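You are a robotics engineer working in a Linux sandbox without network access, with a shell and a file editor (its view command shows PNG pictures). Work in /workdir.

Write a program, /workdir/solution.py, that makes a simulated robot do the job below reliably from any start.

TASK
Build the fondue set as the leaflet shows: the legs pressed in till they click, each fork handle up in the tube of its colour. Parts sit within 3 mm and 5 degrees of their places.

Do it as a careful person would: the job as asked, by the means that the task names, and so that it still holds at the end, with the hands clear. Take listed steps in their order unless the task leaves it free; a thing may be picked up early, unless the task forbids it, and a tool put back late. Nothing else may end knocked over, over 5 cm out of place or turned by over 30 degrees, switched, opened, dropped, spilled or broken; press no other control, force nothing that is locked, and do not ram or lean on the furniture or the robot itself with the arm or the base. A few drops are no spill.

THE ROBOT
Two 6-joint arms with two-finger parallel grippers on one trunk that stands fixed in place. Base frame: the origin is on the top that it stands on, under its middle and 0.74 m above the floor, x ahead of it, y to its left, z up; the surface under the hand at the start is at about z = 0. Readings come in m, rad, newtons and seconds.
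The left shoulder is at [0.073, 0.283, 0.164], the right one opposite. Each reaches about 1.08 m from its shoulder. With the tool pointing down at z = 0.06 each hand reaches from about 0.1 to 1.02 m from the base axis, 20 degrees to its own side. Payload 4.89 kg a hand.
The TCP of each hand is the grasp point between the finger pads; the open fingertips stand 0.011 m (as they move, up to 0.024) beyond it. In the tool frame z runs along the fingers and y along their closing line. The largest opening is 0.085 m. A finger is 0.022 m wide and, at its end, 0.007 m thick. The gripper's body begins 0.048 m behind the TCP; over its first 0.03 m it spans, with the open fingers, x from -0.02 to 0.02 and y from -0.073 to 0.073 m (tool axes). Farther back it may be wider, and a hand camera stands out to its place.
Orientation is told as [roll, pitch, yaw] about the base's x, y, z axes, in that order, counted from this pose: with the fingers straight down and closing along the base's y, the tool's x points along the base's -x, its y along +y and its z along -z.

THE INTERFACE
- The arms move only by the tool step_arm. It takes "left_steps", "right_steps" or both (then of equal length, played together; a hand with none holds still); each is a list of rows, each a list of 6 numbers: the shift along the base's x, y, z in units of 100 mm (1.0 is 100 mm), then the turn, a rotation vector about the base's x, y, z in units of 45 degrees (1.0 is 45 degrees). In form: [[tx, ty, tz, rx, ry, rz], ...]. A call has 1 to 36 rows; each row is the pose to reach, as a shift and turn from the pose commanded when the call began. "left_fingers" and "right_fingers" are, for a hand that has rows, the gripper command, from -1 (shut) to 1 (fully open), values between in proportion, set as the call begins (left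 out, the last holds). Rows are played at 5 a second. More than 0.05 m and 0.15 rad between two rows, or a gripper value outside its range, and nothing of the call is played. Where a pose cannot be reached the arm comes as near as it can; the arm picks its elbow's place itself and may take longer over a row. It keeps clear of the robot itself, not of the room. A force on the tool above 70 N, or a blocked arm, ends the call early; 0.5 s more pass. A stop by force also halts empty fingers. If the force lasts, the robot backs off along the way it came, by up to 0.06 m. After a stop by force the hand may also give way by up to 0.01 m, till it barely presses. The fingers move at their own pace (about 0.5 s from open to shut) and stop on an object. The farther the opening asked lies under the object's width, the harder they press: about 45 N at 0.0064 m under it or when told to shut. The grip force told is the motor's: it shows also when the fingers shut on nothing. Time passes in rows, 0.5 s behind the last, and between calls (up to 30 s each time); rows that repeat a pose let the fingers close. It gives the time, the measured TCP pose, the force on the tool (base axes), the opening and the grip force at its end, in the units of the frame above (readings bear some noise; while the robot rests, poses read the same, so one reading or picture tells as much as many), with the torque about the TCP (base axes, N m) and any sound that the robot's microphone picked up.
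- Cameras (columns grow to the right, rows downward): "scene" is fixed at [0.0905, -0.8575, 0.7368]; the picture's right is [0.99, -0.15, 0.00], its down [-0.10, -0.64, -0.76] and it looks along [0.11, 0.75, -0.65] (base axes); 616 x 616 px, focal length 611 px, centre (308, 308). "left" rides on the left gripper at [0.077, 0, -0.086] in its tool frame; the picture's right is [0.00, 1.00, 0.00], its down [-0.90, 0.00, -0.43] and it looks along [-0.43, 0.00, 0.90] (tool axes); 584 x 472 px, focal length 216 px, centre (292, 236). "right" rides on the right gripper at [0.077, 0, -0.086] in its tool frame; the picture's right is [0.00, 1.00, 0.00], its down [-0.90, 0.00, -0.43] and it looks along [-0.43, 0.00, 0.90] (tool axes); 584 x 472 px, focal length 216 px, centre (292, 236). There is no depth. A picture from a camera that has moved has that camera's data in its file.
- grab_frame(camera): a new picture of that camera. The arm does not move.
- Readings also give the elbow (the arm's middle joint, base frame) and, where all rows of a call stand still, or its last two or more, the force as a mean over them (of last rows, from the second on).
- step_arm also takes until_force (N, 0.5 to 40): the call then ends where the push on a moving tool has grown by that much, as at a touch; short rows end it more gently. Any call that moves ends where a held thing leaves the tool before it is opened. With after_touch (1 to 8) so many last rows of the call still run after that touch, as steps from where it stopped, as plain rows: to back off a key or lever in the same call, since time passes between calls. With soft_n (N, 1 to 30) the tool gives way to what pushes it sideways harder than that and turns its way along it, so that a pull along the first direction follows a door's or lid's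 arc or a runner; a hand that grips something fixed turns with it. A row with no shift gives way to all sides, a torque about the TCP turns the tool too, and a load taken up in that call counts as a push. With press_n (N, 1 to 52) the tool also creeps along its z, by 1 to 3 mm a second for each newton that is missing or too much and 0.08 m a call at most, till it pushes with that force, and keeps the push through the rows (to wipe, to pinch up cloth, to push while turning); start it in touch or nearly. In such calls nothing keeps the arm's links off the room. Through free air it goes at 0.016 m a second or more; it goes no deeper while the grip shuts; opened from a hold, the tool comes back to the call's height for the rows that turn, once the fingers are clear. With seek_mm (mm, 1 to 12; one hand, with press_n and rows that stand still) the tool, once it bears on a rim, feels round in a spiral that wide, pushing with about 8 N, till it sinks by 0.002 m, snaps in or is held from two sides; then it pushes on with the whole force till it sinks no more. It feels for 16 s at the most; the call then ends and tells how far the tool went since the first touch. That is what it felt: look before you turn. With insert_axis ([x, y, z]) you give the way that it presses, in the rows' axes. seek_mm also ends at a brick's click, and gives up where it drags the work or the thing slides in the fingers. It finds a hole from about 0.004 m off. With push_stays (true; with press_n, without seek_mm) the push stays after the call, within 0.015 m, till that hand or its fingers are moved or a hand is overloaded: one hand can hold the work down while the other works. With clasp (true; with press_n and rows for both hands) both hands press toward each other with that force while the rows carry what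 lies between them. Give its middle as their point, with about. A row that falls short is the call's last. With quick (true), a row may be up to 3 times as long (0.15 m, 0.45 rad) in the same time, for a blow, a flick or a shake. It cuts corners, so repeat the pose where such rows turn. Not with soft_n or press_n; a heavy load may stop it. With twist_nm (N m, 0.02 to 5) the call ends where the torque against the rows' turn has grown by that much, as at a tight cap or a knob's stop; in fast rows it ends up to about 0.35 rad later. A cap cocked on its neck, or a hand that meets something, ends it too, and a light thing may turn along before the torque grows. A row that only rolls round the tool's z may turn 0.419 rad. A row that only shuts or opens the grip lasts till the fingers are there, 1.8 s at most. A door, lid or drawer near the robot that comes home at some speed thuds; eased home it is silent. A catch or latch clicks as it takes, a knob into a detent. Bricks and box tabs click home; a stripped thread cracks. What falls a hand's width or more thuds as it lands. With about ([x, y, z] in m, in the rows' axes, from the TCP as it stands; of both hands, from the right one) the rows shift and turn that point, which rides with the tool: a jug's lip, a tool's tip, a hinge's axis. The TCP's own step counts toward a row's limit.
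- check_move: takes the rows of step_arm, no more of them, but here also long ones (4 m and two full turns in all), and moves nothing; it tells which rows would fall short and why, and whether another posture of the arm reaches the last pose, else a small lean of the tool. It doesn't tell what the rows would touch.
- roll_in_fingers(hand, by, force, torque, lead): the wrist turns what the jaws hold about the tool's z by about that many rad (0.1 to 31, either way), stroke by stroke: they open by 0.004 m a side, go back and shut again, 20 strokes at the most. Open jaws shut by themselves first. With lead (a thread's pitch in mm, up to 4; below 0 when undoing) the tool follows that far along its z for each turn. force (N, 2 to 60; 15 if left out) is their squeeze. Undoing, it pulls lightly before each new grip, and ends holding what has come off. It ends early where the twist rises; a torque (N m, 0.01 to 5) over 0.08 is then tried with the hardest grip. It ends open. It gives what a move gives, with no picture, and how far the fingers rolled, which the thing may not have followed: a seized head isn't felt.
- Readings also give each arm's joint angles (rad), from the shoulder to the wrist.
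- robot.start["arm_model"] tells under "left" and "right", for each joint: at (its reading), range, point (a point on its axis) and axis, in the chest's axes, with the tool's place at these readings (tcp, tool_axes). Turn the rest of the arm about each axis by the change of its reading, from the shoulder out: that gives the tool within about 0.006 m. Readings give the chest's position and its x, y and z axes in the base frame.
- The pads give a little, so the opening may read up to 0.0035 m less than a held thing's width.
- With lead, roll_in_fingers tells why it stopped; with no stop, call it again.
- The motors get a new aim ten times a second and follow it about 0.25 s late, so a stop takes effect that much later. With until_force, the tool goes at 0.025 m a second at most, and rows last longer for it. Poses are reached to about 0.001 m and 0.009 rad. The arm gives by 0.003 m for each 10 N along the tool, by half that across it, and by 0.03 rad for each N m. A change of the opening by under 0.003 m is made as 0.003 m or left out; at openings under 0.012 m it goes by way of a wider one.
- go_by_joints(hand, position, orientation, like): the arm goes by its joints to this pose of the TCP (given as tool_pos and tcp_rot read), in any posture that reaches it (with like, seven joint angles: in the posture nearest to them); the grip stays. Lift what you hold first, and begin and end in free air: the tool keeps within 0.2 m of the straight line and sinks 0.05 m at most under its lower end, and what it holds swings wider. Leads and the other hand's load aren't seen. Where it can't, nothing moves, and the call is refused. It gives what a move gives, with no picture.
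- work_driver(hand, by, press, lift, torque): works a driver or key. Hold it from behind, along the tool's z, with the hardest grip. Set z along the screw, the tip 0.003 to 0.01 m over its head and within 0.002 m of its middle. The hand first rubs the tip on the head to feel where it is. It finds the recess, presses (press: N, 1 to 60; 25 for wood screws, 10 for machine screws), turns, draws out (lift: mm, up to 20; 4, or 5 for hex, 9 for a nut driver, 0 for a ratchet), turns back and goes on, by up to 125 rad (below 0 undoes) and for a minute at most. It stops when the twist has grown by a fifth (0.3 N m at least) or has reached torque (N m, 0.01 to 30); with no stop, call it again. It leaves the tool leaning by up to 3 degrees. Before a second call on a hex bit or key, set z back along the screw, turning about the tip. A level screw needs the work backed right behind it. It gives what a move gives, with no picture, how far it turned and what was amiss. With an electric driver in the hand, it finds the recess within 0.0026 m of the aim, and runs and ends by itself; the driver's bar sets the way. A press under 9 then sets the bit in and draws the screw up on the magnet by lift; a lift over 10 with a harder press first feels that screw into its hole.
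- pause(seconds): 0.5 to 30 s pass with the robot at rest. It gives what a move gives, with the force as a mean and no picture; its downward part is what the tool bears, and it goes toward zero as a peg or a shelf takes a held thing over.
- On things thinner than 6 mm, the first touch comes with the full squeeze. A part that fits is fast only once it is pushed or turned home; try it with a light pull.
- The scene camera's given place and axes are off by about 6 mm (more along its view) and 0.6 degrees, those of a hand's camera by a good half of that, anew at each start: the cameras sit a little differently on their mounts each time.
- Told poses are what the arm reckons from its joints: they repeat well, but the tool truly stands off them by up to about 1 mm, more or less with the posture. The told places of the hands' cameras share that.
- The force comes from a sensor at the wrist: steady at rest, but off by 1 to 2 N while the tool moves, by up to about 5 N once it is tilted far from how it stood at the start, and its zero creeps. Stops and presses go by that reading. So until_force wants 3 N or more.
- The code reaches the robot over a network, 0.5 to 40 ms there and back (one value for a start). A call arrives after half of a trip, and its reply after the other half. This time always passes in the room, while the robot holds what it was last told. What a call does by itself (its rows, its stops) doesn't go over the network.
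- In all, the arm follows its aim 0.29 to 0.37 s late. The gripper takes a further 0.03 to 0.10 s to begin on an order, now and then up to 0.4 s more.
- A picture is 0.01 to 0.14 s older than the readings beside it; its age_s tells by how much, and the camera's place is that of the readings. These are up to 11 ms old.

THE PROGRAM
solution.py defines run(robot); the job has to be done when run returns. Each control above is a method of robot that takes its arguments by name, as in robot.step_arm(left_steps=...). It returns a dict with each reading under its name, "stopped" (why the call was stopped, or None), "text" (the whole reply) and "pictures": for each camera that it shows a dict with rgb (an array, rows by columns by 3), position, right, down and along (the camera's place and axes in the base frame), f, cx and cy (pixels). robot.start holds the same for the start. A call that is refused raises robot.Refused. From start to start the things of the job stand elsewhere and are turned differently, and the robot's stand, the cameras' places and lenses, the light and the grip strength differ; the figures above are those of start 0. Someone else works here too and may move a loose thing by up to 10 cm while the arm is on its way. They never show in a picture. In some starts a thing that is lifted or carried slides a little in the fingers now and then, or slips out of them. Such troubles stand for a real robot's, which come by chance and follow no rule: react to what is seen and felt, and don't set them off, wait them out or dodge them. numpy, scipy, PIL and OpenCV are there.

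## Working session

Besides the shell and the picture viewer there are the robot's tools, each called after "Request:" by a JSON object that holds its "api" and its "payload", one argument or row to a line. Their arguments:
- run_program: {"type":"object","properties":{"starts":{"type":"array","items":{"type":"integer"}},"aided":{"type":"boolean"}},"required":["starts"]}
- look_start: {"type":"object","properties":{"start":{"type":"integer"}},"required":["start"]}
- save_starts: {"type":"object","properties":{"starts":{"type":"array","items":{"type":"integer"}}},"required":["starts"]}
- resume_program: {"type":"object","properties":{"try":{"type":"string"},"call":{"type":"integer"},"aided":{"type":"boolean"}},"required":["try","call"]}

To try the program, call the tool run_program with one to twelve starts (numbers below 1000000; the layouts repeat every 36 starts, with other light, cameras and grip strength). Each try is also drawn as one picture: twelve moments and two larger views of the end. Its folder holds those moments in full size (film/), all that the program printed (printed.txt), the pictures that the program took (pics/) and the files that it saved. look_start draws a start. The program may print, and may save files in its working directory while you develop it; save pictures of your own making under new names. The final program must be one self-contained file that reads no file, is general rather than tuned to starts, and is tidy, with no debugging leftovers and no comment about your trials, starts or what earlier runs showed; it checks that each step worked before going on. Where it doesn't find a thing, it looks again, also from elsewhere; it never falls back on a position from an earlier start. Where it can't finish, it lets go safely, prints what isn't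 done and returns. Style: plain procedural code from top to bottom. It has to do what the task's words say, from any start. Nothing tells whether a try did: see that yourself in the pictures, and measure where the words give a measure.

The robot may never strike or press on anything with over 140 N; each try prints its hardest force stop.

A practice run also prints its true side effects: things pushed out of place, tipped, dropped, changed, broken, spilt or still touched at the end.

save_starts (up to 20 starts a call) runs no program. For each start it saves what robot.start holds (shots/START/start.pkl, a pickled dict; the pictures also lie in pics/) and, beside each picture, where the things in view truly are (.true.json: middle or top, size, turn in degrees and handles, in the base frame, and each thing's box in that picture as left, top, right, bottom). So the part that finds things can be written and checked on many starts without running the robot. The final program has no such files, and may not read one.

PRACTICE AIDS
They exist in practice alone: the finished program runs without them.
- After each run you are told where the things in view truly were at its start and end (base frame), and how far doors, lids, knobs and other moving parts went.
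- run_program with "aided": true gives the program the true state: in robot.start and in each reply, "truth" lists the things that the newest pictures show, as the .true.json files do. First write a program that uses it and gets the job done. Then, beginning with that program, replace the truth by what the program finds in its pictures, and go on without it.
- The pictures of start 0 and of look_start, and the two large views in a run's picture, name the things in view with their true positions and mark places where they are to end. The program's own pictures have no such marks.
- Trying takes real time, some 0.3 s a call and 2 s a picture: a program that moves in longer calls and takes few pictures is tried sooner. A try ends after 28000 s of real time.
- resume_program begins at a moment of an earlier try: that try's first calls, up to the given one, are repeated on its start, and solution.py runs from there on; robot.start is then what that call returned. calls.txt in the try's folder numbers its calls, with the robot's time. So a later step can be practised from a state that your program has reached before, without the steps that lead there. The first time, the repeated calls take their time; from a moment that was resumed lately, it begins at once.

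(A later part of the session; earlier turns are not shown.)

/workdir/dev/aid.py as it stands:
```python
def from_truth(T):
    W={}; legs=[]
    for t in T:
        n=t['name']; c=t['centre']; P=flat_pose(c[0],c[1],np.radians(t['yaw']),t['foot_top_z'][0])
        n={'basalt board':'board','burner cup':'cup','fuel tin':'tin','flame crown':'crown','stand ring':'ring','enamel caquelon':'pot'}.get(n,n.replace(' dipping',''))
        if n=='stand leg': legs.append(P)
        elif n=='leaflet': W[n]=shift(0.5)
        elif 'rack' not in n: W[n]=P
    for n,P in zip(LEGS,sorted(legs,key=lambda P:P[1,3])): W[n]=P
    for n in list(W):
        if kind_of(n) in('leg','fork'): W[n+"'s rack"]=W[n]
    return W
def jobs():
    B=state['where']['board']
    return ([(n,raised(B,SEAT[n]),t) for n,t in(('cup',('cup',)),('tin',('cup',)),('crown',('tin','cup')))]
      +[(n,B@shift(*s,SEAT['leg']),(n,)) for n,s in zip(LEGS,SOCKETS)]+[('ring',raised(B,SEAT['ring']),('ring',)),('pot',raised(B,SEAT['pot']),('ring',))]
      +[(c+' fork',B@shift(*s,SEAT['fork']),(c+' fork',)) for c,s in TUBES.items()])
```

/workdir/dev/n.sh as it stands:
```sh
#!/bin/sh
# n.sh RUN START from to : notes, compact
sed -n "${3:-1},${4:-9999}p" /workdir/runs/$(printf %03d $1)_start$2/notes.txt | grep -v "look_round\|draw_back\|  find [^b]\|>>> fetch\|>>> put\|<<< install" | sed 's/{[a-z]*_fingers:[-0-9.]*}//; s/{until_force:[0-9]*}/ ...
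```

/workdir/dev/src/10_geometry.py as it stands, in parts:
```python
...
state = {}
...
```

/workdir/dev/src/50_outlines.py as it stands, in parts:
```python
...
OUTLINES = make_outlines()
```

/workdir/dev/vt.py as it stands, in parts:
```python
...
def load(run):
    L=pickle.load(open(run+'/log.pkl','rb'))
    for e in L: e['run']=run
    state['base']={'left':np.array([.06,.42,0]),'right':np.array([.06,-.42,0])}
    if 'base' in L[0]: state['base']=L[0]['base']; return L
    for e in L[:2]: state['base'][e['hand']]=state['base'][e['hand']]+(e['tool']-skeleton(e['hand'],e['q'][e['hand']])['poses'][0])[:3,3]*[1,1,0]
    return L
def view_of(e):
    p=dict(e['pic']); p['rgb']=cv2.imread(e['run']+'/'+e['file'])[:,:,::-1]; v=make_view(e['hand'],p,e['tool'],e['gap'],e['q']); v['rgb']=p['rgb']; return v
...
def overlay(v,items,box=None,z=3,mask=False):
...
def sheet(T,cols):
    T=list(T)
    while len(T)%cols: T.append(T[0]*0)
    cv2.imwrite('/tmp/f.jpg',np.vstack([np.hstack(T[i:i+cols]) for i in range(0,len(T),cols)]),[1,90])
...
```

View /workdir/runs/009_start36/film.png

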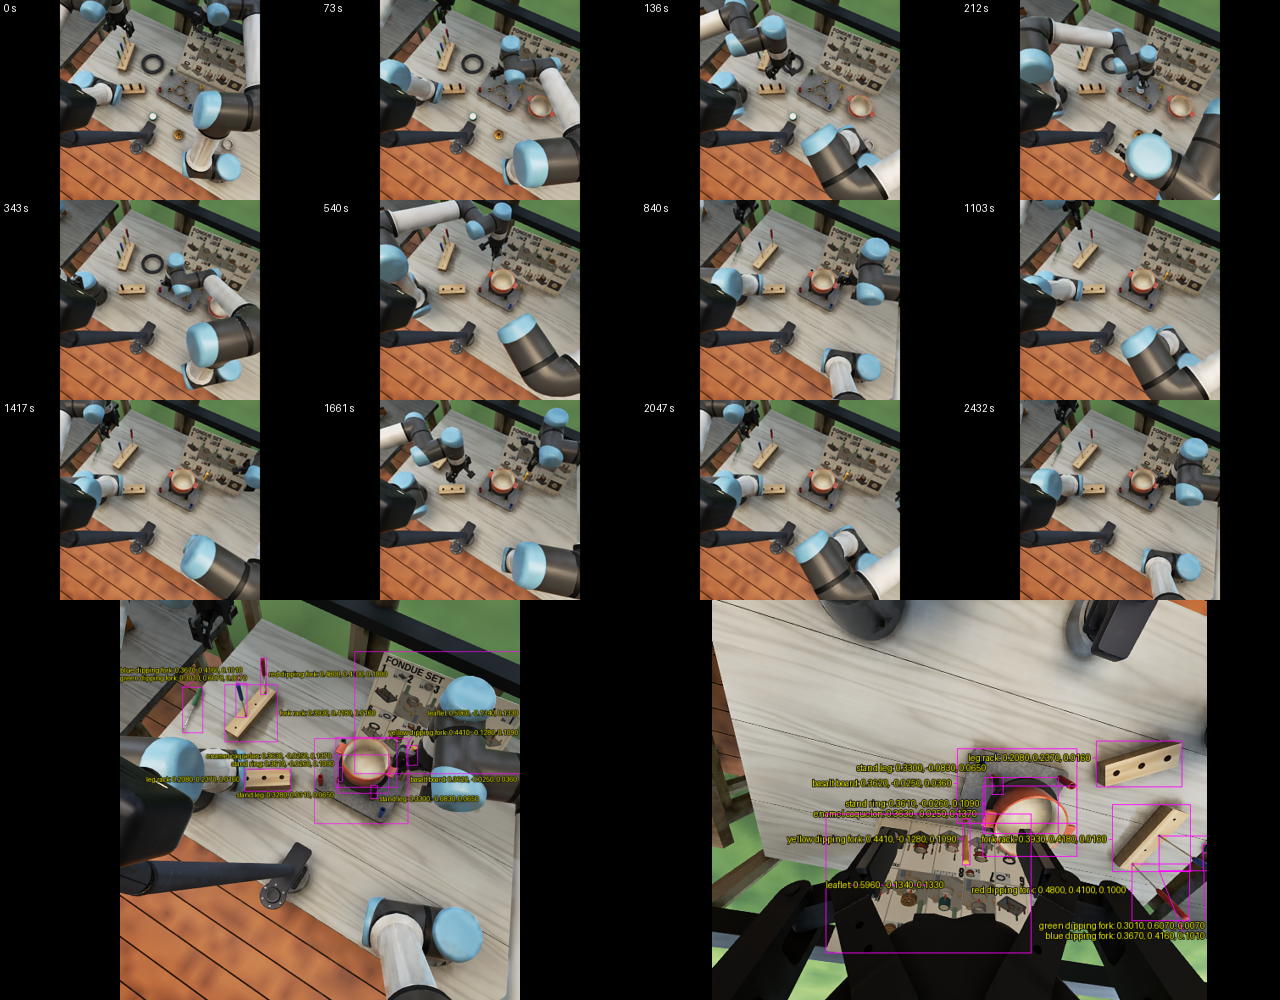

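```bash
cd /workdir && dev/n.sh 9 36 43 56; echo ...; dev/n.sh 9 36 172 205; echo ...; dev/n.sh 9 36 349 410; echo ...; dev/n.sh 9 36 464 522
```

```text
>>> install [cup left <0.0 0.0 33.1 y30.0 l168.0>]
locate cup v12 score 0.70 <208.7 -417.4 0.0 y0.0 l0.0> ERR -0.3 0.6 0.0
#36 fetch:1103 l t=92.5 p=[0.2088 -0.4172 0.1037] F=[0.4 0.7 0.0] g=0.0705  
#37 fetch:1104 l t=96.6 p=[0.2087 -0.4168 0.0329] F=[0.6 -0.8 -0.3] g=0.0705  
locate cup v13 score 0.57 <207.9 -417.2 0.0 y0.0 l0.0> ERR -1.1 0.8 0.0
#39 fetch:1110 l t=98.5 p=[0.2088 -0.4169 0.0333] F=[0.4 -0.1 0.3] g=0.0555  
locate cup v14 score 0.56 <207.7 -417.2 0.0 y0.0 l0.0> ERR -0.3 -0.2 0.0
#41 fetch:1126 l t=100.1 p=[0.2087 -0.4167 0.092] F=[-0.1 -0.1 -1.1] g=0.0  ['stopped in row 5: the held thing left the tool; the commanded pose is now the measured one']
#42 let_go:1080 l t=102.0 p=[0.2087 -0.4167 0.0923] F=[-0.1 -0.1 -1.0] g=0.0699  
#43 rise:1076 l t=103.7 p=[0.2088 -0.4169 0.1616] F=[1.1 -0.4 -1.1] g=0.0699  
<<< fetch  -> None  
>>> survey []
...
>>> install [first leg left <0.0 0.0 82.2 y120.0 l180.0>]
locate first leg v39 score 0.93 <207.8 237.4 8.0 y0.0 l0.3> ERR 0.6 -0.5 -0.0
#115 fetch:1103 l t=255.4 p=[0.2074 0.2374 0.1503] F=[0.4 -0.5 0.1] g=0.0345  
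#116 fetch:1104 l t=259.1 p=[0.2077 0.2373 0.0908] F=[0.6 -0.5 0.4] g=0.0345  
locate first leg v40 score 0.89 <207.5 237.3 8.0 y0.0 l0.3> ERR 0.3 -0.6 -0.0
#118 fetch:1110 l t=260.9 p=[0.2076 0.2372 0.0909] F=[0.4 0.1 -0.6] g=0.0141  
locate first leg v41 score 0.77 <207.6 237.5 8.0 y0.0 l0.1> ERR -0.4 -0.4 -0.0
#120 fetch:1118 l t=262.2 p=[0.2076 0.2372 0.0909] F=[0.4 0.1 -0.5] g=0.0141  
#121 fetch:1119 l t=265.5 p=[0.2077 0.2374 0.1206] F=[-0.1 -0.9 -1.6] g=0.0141  
#122 fetch:1126 l t=266.8 p=[0.2074 0.2372 0.161] F=[0.9 -0.9 -1.3] g=0.0141  
<<< fetch  -> <-0.2 -0.2 82.9 y119.8 l179.5>  
#123 carry:1135 l t=269.9 p=[0.4259 -0.0256 0.1584] F=[0.7 0.0 -0.4] g=0.0141  
held_pose first leg v42 score 0.81 -> 0.81  <426.1 -25.2 75.5 y29.6 l0.3> ERR -0.1 -0.2 -0.5
board v42 True score 0.64 share 0.83 ERR 0.3 -0.0 -0.3 yaw -0.3
#125 put:1162 l t=272.6 p=[0.4257 -0.0244 0.1229] F=[1.0 -0.9 -1.0] g=0.0141  
held_pose first leg v43 score 0.55 -> 0.74 SLID [-4.522 2.614 0.776] <421.3 -21.3 40.8 y29.7 l3.4> ERR -2.3 1.1 0.7
board v43 True score 0.63 share 0.75 ERR 0.2 -0.4 -0.3 yaw -0.3
#127 put:1162 l t=274.0 p=[0.4259 -0.025 0.1223] F=[0.6 -0.5 -1.0] g=0.0141  
#128 lower:1142 l t=275.5 p=[0.426 -0.0251 0.1184] F=[0.4 0.4 0.2] g=0.0141  ['stopped in row 5']
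#129 lower:1144 l t=284.8 p=[0.4231 -0.0227 0.0999] F=[0.4 -0.5 0.9] g=0.0141 {press_n:8 seek_mm:4} ['the left tool went since the first touch: [-0.0027 0.0023 -0.0188]' 
#130 lower:1145 l t=285.7 p=[0.4231 -0.0228 0.1013] F=[0.4 0.1 -0.9] g=0.0141  
#131 lower:1146 l t=286.9 p=[0.4231 -0.0231 0.0996] F=[0.2 -0.5 1.0] g=0.0141  ['stopped in row 3']
lower [first leg left <425.6 -25.1 98.3 y149.5 l176.8>] -> True  
<<< put  -> True  
>>> press_home [first leg left 0]
#132 press_home:1188 l t=288.6 p=[0.4231 -0.0231 0.0995] F=[0.8 -0.4 0.2] g=0.0243  
#133 press_home:1192 l t=289.9 p=[0.4243 -0.0239 0.1322] F=[0.9 -1.2 -0.7] g=0.0243  
#134 press_home:1193 l t=291.6 p=[0.4248 -0.0242 0.1369] F=[-1.1 0.3 9.4] g=0.0  ['heard: snap']
#135 rise:1076 l t=292.9 p=[0.4247 -0.0241 0.1372] F=[0.3 0.0 0.2] g=0.0  ['stopped in row 4']
#136 rise:1076 l t=293.8 p=[0.4248 -0.0242 0.1373] F=[0.4 -0.1 -0.7] g=0.0  
<<< press_home  -> True  
#137 let_go:1080 l t=295.5 p=[0.4248 -0.0242 0.1373] F=[0.4 0.1 -1.2] g=0.0339  
...
>>> install [green fork left <0.0 0.0 174.2 y-150.0 l180.0>]
locate green fork v66 score 0.72 <315.3 384.7 8.0 y-0.0 l0.5> ERR -0.3 0.2 -0.5
#235 fetch:1103 l t=476.0 p=[0.3151 0.3843 0.2426] F=[0.9 -1.0 0.0] g=0.0339  
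#236 fetch:1104 l t=479.7 p=[0.3154 0.3845 0.182] F=[0.8 -0.3 0.1] g=0.0339  
locate green fork v67 score 0.59 <315.5 385.1 8.0 y-0.0 l0.6> ERR -0.3 0.5 -0.5
#238 fetch:1110 l t=481.6 p=[0.3154 0.3845 0.1821] F=[1.1 -0.4 0.8] g=0.0129  
locate green fork v68 score 0.58 <315.2 384.9 8.1 y-0.0 l0.5> ERR -0.4 0.3 -0.4
#240 fetch:1118 l t=482.9 p=[0.3163 0.3851 0.1824] F=[0.5 -0.5 -0.4] g=0.0129  
#241 fetch:1119 l t=486.2 p=[0.3159 0.3859 0.2119] F=[0.8 0.0 -0.9] g=0.0129  
#242 fetch:1126 l t=487.5 p=[0.3159 0.3857 0.2519] F=[0.2 -0.1 -1.5] g=0.0129  
<<< fetch  -> <-0.0 1.0 174.0 y-149.8 l179.4>  
#243 carry:1135 l t=490.6 p=[0.4346 0.0805 0.2648] F=[0.4 -0.6 -1.0] g=0.0129  
held_pose green fork v69 score 0.41 -> 0.52 SLID [7.451 -4.559 -5.266] <440.4 76.2 85.5 y-60.2 l2.9> ERR 3.6 -2.2 -5.1 tilt 1
board v69 True score 0.33 share 0.27 ERR -0.0 -0.8 -0.3 yaw -0.5
#245 put:1162 l t=492.1 p=[0.4334 0.0789 0.2556] F=[0.5 -0.2 -0.5] g=0.0129  
held_pose green fork v70 score 0.44 -> 0.44  <432.6 79.3 76.2 y-60.7 l0.3> ERR 3.2 -1.5 -5.3 tilt 3
board v70 True score 0.27 share 0.25 ERR 0.2 -0.7 -0.3 yaw -0.9
#247 put:1162 l t=493.3 p=[0.4344 0.0787 0.2556] F=[0.4 -0.8 -1.1] g=0.0129  
#248 lower:1142 l t=495.6 p=[0.4349 0.0786 0.2451] F=[0.8 -0.4 0.4] g=0.0129  ['stopped in row 8']
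#249 lower:1144 l t=512.9 p=[0.4362 0.0782 0.2441] F=[-0.2 0.5 7.6] g=0.0129 {press_n:8 seek_mm:4} ['the left tool went since the first touch: [0.0012 -0.0003 -0.0006]']
#250 lower:1145 l t=513.8 p=[0.4363 0.0781 0.2441] F=[0.9 0.2 3.4] g=0.0129  
#251 lower:1146 l t=514.9 p=[0.436 0.0778 0.2441] F=[0.7 0.2 0.4] g=0.0129  ['stopped in row 3']
lower [green fork left <434.5 78.3 195.4 y149.3 l176.6>] -> False  
#252 rise:1076 l t=516.2 p=[0.4358 0.0777 0.2708] F=[0.9 -0.9 -1.2] g=0.0129  
#253 carry:1135 l t=517.3 p=[0.4347 0.078 0.2708] F=[0.0 -0.4 -0.7] g=0.0129  
held_pose green fork v71 score 0.46 -> 0.46  <432.2 78.6 91.4 y-60.8 l0.3> ERR 3.6 -1.3 -6.1 tilt 4
board v71 True score 0.33 share 0.26 ERR 0.0 -0.7 -0.3 yaw -1.0
#255 put:1162 l t=519.2 p=[0.4342 0.0782 0.2554] F=[0.6 0.3 -0.2] g=0.0129  
held_pose green fork v72 score 0.49 -> 0.49  <433.9 78.3 76.0 y-60.8 l0.5> ERR 3.2 -1.3 -6.5 tilt 3
board v72 True score 0.30 share 0.26 ERR -0.3 -0.7 -0.3 yaw -1.2
#257 put:1162 l t=520.5 p=[0.4342 0.0781 0.2555] F=[0.0 -0.3 -0.1] g=0.0129  
#258 lower:1142 l t=522.7 p=[0.4343 0.0779 0.2442] F=[-0.8 0.1 0.9] g=0.0129  ['stopped in row 8']
#259 lower:1144 l t=540.0 p=[0.436 0.0775 0.2437] F=[0.3 0.1 7.7] g=0.0129 {press_n:8 seek_mm:4} ['the left tool went since the first touch: [0.0017 -0.0004 -0.0006]']
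#260 lower:1145 l t=540.9 p=[0.4351 0.0775 0.2436] F=[0.7 -0.3 1.7] g=0.0129  
#261 lower:1146 l t=542.0 p=[0.4352 0.0775 0.2436] F=[0.9 -0.7 -0.1] g=0.0129  ['stopped in row 3']
lower [green fork left <434.5 77.9 195.4 y149.1 l176.6>] -> False  
#262 rise:1076 l t=543.4 p=[0.4349 0.0776 0.271] F=[-0.1 -0.4 -0.9] g=0.0129  
#263 carry:1135 l t=544.5 p=[0.4349 0.0775 0.2708] F=[-0.3 -0.5 -0.9] g=0.0129  
held_pose green fork v73 score 0.54 -> 0.54  <433.9 78.2 91.4 y-61.3 l0.2> ERR 3.6 -1.7 -6.1 tilt 4
board v73 True score 0.30 share 0.26 ERR -0.3 -0.9 -0.3 yaw -1.2
#265 put:1162 l t=546.4 p=[0.4346 0.0783 0.2547] F=[-0.2 -0.3 -0.3] g=0.0129  
held_pose green fork v74 score 0.46 -> 0.46  <432.7 78.5 75.3 y-61.0 l0.2> ERR 3.8 -2.2 -6.2 tilt 4
board v74 True score 0.26 share 0.25 ERR -0.4 -0.9 -0.3 yaw -1.2
#267 put:1162 l t=547.6 p=[0.4342 0.0778 0.2554] F=[0.5 -0.4 -0.3] g=0.0129  
#268 lower:1142 l t=550.0 p=[0.4344 0.0777 0.2439] F=[0.3 -0.3 -0.3] g=0.0129  ['stopped in row 9']
#269 lower:1144 l t=567.5 p=[0.4359 0.077 0.2432] F=[-0.2 0.5 7.4] g=0.0129 {press_n:8 seek_mm:4} ['the left tool went since the first touch: [0.0012 -0.0006 -0.0006]']
#270 lower:1145 l t=568.4 p=[0.4361 0.0768 0.2432] F=[-0.3 0.3 5.7] g=0.0129  
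#271 lower:1146 l t=569.7 p=[0.4363 0.0766 0.2432] F=[-0.2 0.7 0.6] g=0.0129  ['stopped in row 4']
lower [green fork left <434.4 77.7 195.4 y149.0 l176.6>] -> False  
#272 rise:1076 l t=571.0 p=[0.4353 0.0771 0.2702] F=[-0.2 -0.2 -1.3] g=0.0129  
#273 carry:1135 l t=573.9 p=[0.3161 0.3856 0.2628] F=[1.1 -0.8 -0.7] g=0.0129  
#274 lower:1142 l t=579.9 p=[0.3166 0.3857 0.2051] F=[0.4 -1.4 1.1] g=0.0129  ['stopped in row 27: the force on the tool changed']
#275 lower:1144 l t=597.2 p=[0.3172 0.3868 0.2046] F=[0.0 -1.2 7.8] g=0.0129 {press_n:8 seek_mm:4} ['the left tool went since the first touch: [0.0004 0.001 -0.0006]']
#276 lower:1145 l t=598.1 p=[0.3169 0.3866 0.2046] F=[-0.1 -0.7 3.2] g=0.0129  
#277 lower:1146 l t=599.4 p=[0.3171 0.3867 0.2046] F=[1.4 0.2 0.8] g=0.0129  ['stopped in row 3']
lower [green fork left <316.7 385.7 187.4 y-149.8 l176.6>] -> False  
#278 let_go:1080 l t=601.1 p=[0.3171 0.3867 0.2046] F=[0.6 -0.1 0.3] g=0.0345  
#279 rise:1076 l t=602.8 p=[0.3172 0.3866 0.274] F=[0.5 -0.7 -1.3] g=0.0345  
<<< put  -> False  (1.1s)
...
>>> install [yellow fork left <0.0 0.0 174.2 y-165.0 l180.0>]
locate yellow fork v99 score 0.79 <420.4 416.7 8.0 y-0.0 l0.3> ERR 0.1 -0.5 -0.5
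#332 fetch:1103 l t=756.1 p=[0.4201 0.4159 0.2422] F=[0.0 0.1 -0.9] g=0.0345  
#333 fetch:1104 l t=759.9 p=[0.4201 0.4164 0.1824] F=[0.8 -0.1 -0.3] g=0.0345  
locate yellow fork v100 score 0.63 <421.6 416.8 8.0 y-0.0 l1.0> ERR 0.1 -0.6 -0.5
#335 fetch:1110 l t=761.8 p=[0.4201 0.4164 0.1825] F=[0.7 -0.6 -0.1] g=0.0129  
locate yellow fork v101 score 0.36 <425.7 418.5 8.2 y-0.1 l3.3> ERR 0.8 -0.3 -0.4
#337 fetch:1118 l t=763.9 p=[0.4287 0.4197 0.1838] F=[-1.9 -0.4 1.2] g=0.0129  
#338 fetch:1119 l t=767.2 p=[0.4293 0.4201 0.2127] F=[0.9 0.3 -1.2] g=0.0129  ['heard: thud']
#339 fetch:1126 l t=768.5 p=[0.4286 0.4197 0.2517] F=[0.6 0.1 -1.8] g=0.0129  
<<< fetch  -> <-5.5 0.6 174.3 y-164.9 l176.9>  
#340 carry:1135 l t=772.6 p=[0.4369 -0.1307 0.2645] F=[-0.1 -0.4 -0.9] g=0.0129  
held_pose yellow fork v102 score 0.40 -> 0.49 SLID [-1.724 0.506 2.326] <430.9 -129.7 92.5 y-30.1 l0.6> ERR -1.1 0.2 2.0 tilt 3
board v102 True score 0.35 share 0.26 ERR 1.5 0.3 -0.3 yaw -0.3
#342 put:1162 l t=774.5 p=[0.4365 -0.13 0.248] F=[-0.3 -0.5 -0.6] g=0.0129  
held_pose yellow fork v103 score 0.50 -> 0.50  <432.5 -129.5 75.9 y-30.2 l0.1> ERR -0.6 0.7 2.4 tilt 2
board v103 True score 0.33 share 0.26 ERR 1.5 0.1 -0.3 yaw -0.3
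#344 put:1162 l t=775.8 p=[0.4365 -0.13 0.2481] F=[-0.2 -0.2 -0.3] g=0.0129  
#345 lower:1142 l t=782.9 p=[0.4364 -0.1297 0.1905] F=[0.1 -1.0 0.0] g=0.0129  ['stopped in row 33: the force on the tool changed']
lower [yellow fork left <436.1 -130.1 188.1 y164.8 l177.4>] -> True  
<<< put  -> True  
#346 let_go:1080 l t=784.6 p=[0.4364 -0.1297 0.1904] F=[0.1 -0.8 -0.5] g=0.0345  
#347 rise:1076 l t=786.3 p=[0.4366 -0.13 0.2606] F=[0.2 0.4 -0.3] g=0.0345  
>>> check_place [yellow fork left]
board v104 True score 0.31 share 0.24 ERR 1.2 0.5 -0.3 yaw -0.1
locate yellow fork v104 score 0.53 <441.8 -127.4 16.0 y-90.3 l0.6> ERR 5.8 0.5 -0.5 tilt 3
<<< check_place  -> False  
#349 do_stage:1258 l t=791.6 p=[0.438 0.4834 0.3593] F=[0.7 -0.6 -0.9] g=0.0345  
#350 do_stage:1258 r t=795.1 p=[0.4394 -0.3038 0.2795] F=[0.2 0.6 -0.5] g=0.0852  
#351 do_stage:1258 r t=798.6 p=[0.4395 -0.127 0.2598] F=[0.1 0.4 -0.3] g=0.0852  
>>> install [yellow fork right <0.0 0.0 174.2 y-75.0 l180.0>]
locate yellow fork v105 score 0.57 <444.9 -127.2 16.0 y-90.3 l1.3> ERR 7.9 0.7 -0.5 tilt 3
#353 fetch:1103 r t=800.4 p=[0.4446 -0.1278 0.25] F=[0.2 0.3 0.0] g=0.0339  
#354 fetch:1104 r t=803.9 p=[0.4451 -0.1275 0.1904] F=[0.5 0.8 0.2] g=0.0339  
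locate yellow fork v106 score 0.60 <446.2 -124.0 16.3 y-90.2 l2.2> ERR 8.0 2.1 -0.3 tilt 3
#356 fetch:1110 r t=805.9 p=[0.445 -0.1271 0.1905] F=[0.0 0.9 2.8] g=0.0129  
locate yellow fork v107 score 0.43 <449.0 -125.1 16.6 y-90.2 l3.0> ERR 8.6 2.0 -0.1 tilt 3
#358 fetch:1118 r t=808.0 p=[0.45 -0.1249 0.1904] F=[-8.6 -3.3 1.9] g=0.0129  
#359 fetch:1119 r t=809.1 p=[0.451 -0.1243 0.1919] F=[-2.7 -1.7 3.1] g=0.0129  ['stopped in row 3: the force on the tool changed']
#360 fetch:1121 r t=810.1 p=[0.451 -0.1244 0.1918] F=[0.4 -0.1 -0.4] g=0.0129  ['stopped in row 1: the force on the tool changed']
#361 let_go:1080 r t=811.8 p=[0.4508 -0.1244 0.1917] F=[0.6 0.6 -0.4] g=0.0345  
#362 rise:1076 r t=813.5 p=[0.4507 -0.1243 0.2616] F=[0.1 0.3 -0.3] g=0.0345  
<<< fetch  -> None  
#363 do_stage:1258 r t=815.4 p=[0.4418 -0.1275 0.2603] F=[0.5 0.0 0.1] g=0.0849  
>>> install [yellow fork right <0.0 0.0 174.2 y-75.0 l180.0>]
locate yellow fork v108 score 0.54 <440.0 -129.3 16.1 y-90.2 l2.2> ERR 3.1 0.5 -0.4 tilt 3
#365 fetch:1103 r t=816.5 p=[0.4402 -0.1287 0.2507] F=[0.2 0.5 0.0] g=0.0336  
#366 fetch:1104 r t=820.2 p=[0.441 -0.1291 0.1898] F=[-0.1 0.3 0.0] g=0.0336  
locate yellow fork v109 score 0.64 <454.0 -123.4 16.4 y-90.2 l3.1> ERR 9.2 3.2 -0.2 tilt 3
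#368 let_go:1080 r t=821.9 p=[0.441 -0.1291 0.1899] F=[0.0 0.5 -0.1] g=0.0336  
#369 rise:1076 r t=823.6 p=[0.4405 -0.1292 0.2606] F=[0.3 0.7 -0.5] g=0.0336  
<<< fetch  -> None  
```

```bash
cd /workdir && cat > /tmp/t.py <<'E'
exec(open('/workdir/dev/vt.py').read())
L=load('runs/009_start36'); T=[]
for i in (42,43,68,69,70,100,101,102,104,106):
    e=L[i]; state['mount']=e['mount']; v=view_of(e); B=L[i+1]['where']['board']
    im=overlay(v,[(OUTLINES['board'][::2],B)],z=2)[200:780,290:880].copy(); cv2.putText(im,str(i),(5,25),0,.8,(0,0,255),2); T.append(im)
sheet(T[:9],3)
E
python3 /tmp/t.py
```

```text
(no output)
```

View /tmp/f.jpg

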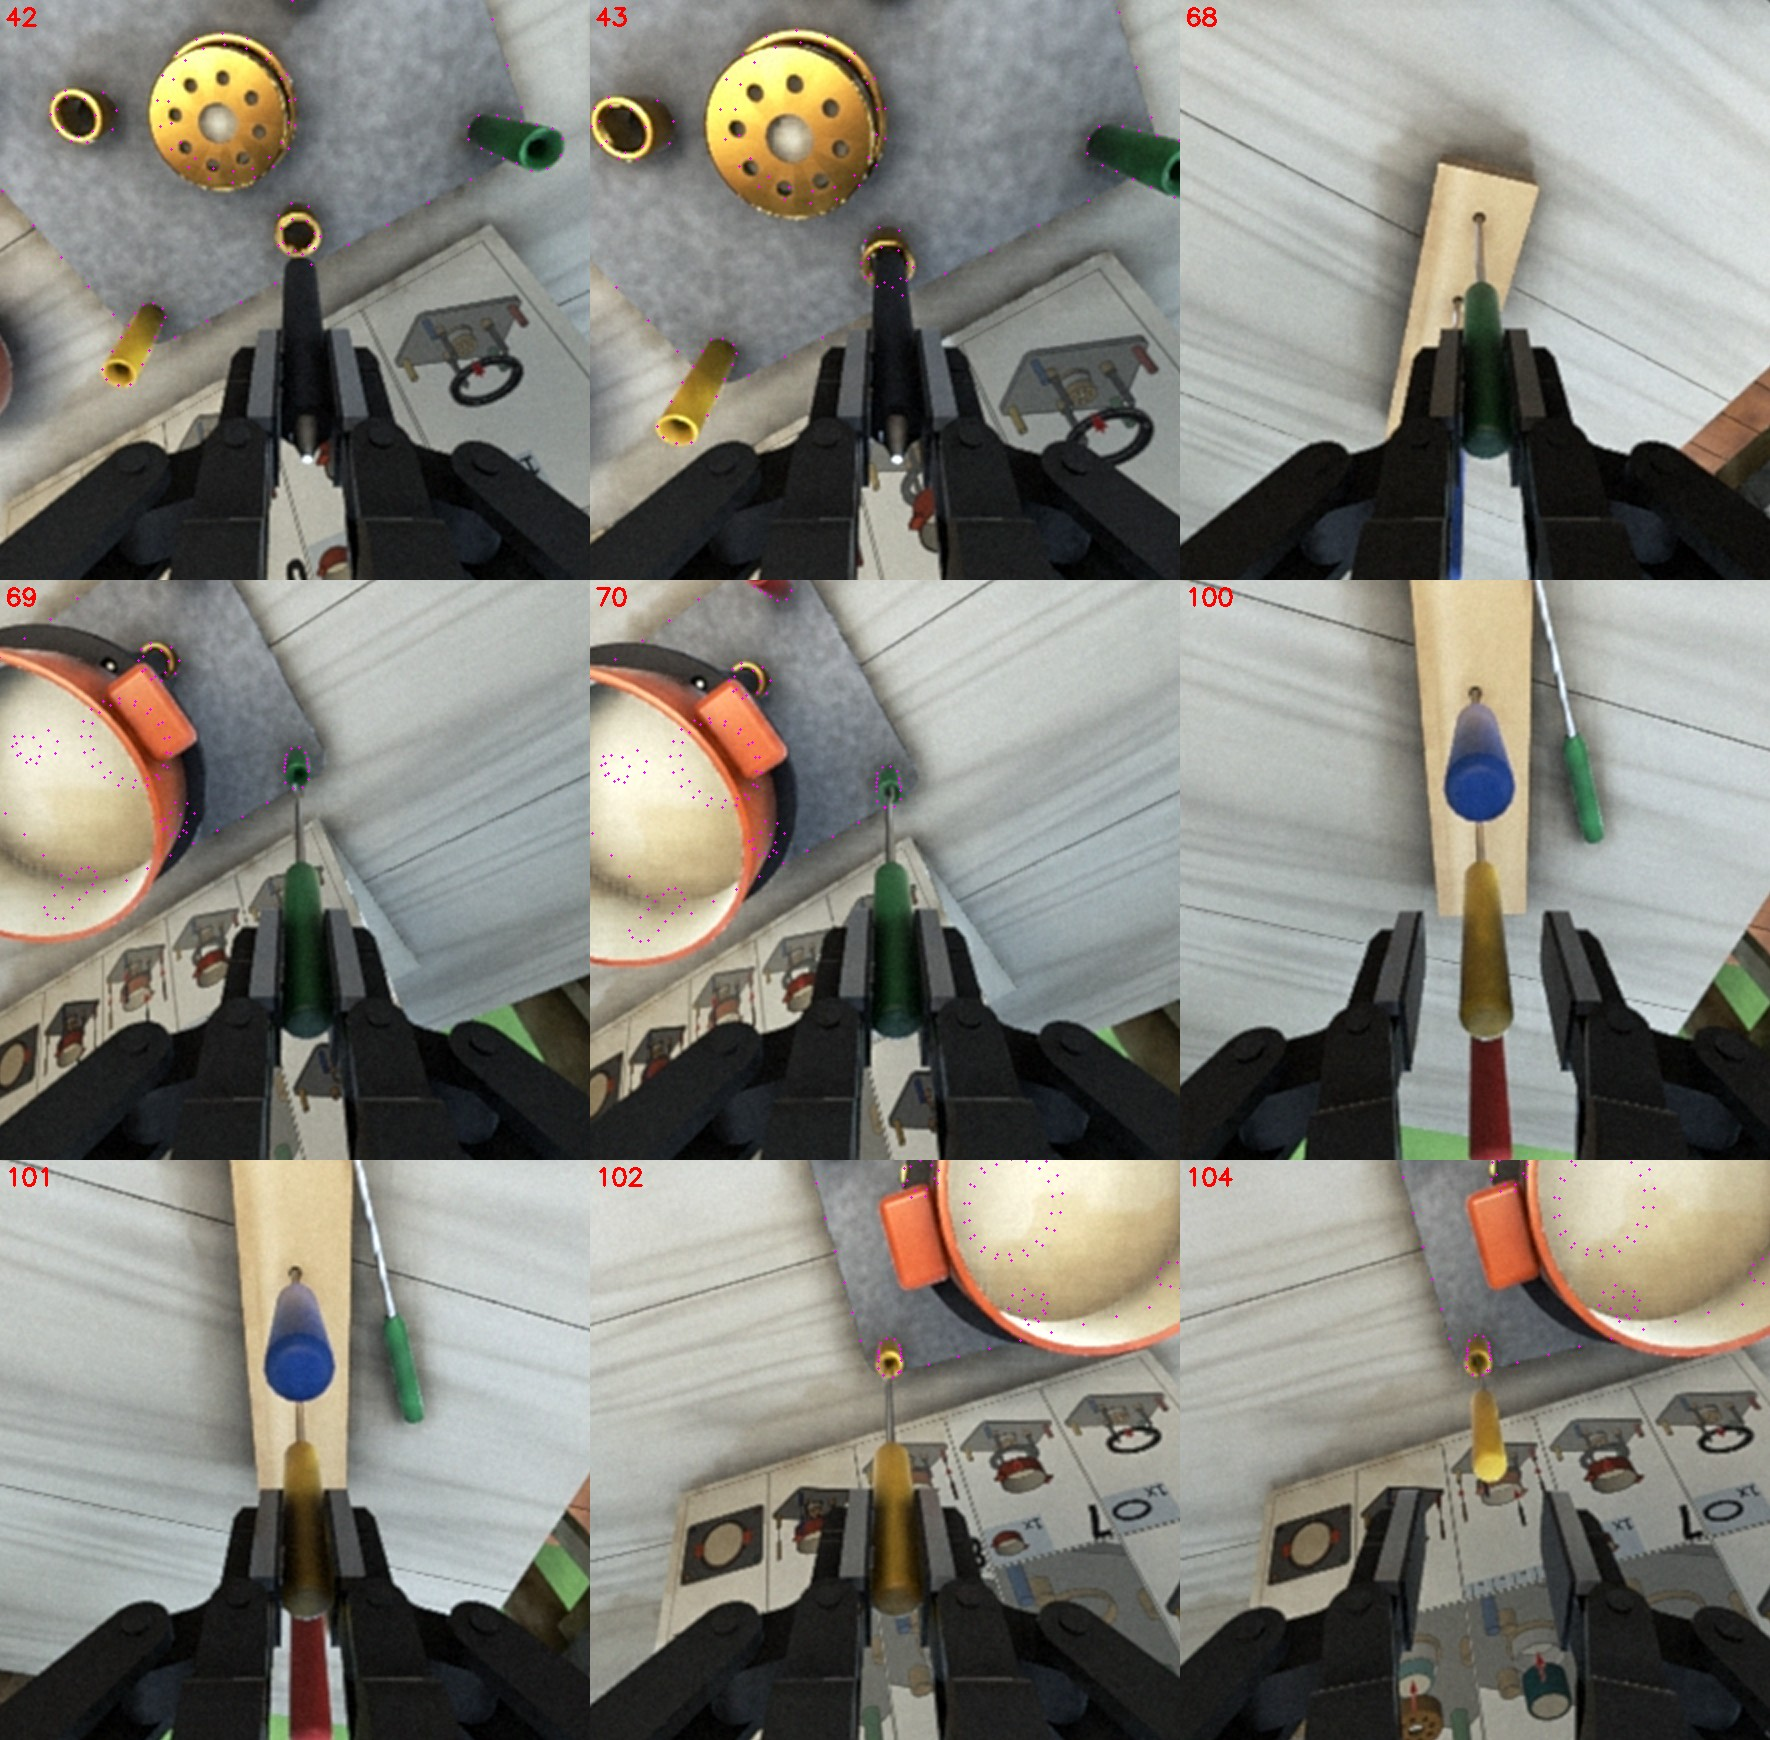

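```bash
cd /workdir; cat dev/build.sh; wc -l dev/src/*.py dev/debug.py; ls dev runs
```

```text
#!/bin/sh
cd /workdir
if [ -z "$1" ]; then cat dev/src/*.py > solution.py
elif [ "$1" = debug ]; then cat dev/src/*.py dev/debug.py > solution.py
else cat dev/src/*.py "$1" dev/debug.py > solution.py; fi
python3 -m py_compile solution.py && wc -l solution.py
   84 dev/src/10_geometry.py
   61 dev/src/15_parts.py
  131 dev/src/20_arm.py
  124 dev/src/30_plan.py
   79 dev/src/40_move.py
   84 dev/src/50_outlines.py
  170 dev/src/52_vision.py
  166 dev/src/54_find.py
   92 dev/src/60_grasp.py
   52 dev/src/70_survey.py
  183 dev/src/80_work.py
   60 dev/src/90_run.py
   81 dev/debug.py
 1367 total
dev:
aid.py
base.py
build.sh
crops.py
debug.py
e1.py
e2.py
e3.py
e4.py
e5.py
layouts.py
measure.py
n.sh
show.py
sim.py
src
vt.py

runs:
002_start0
003_start18
004_start16
005_start16
006_start0
006_start1
006_start13
006_start2
006_start4
006_start9
007_start1
008_start36
008_start37
008_start38
008_start39
008_start40
008_start41
008_start42
008_start43
008_start44
008_start45
008_start46
008_start47
009_start36
009_start40
```

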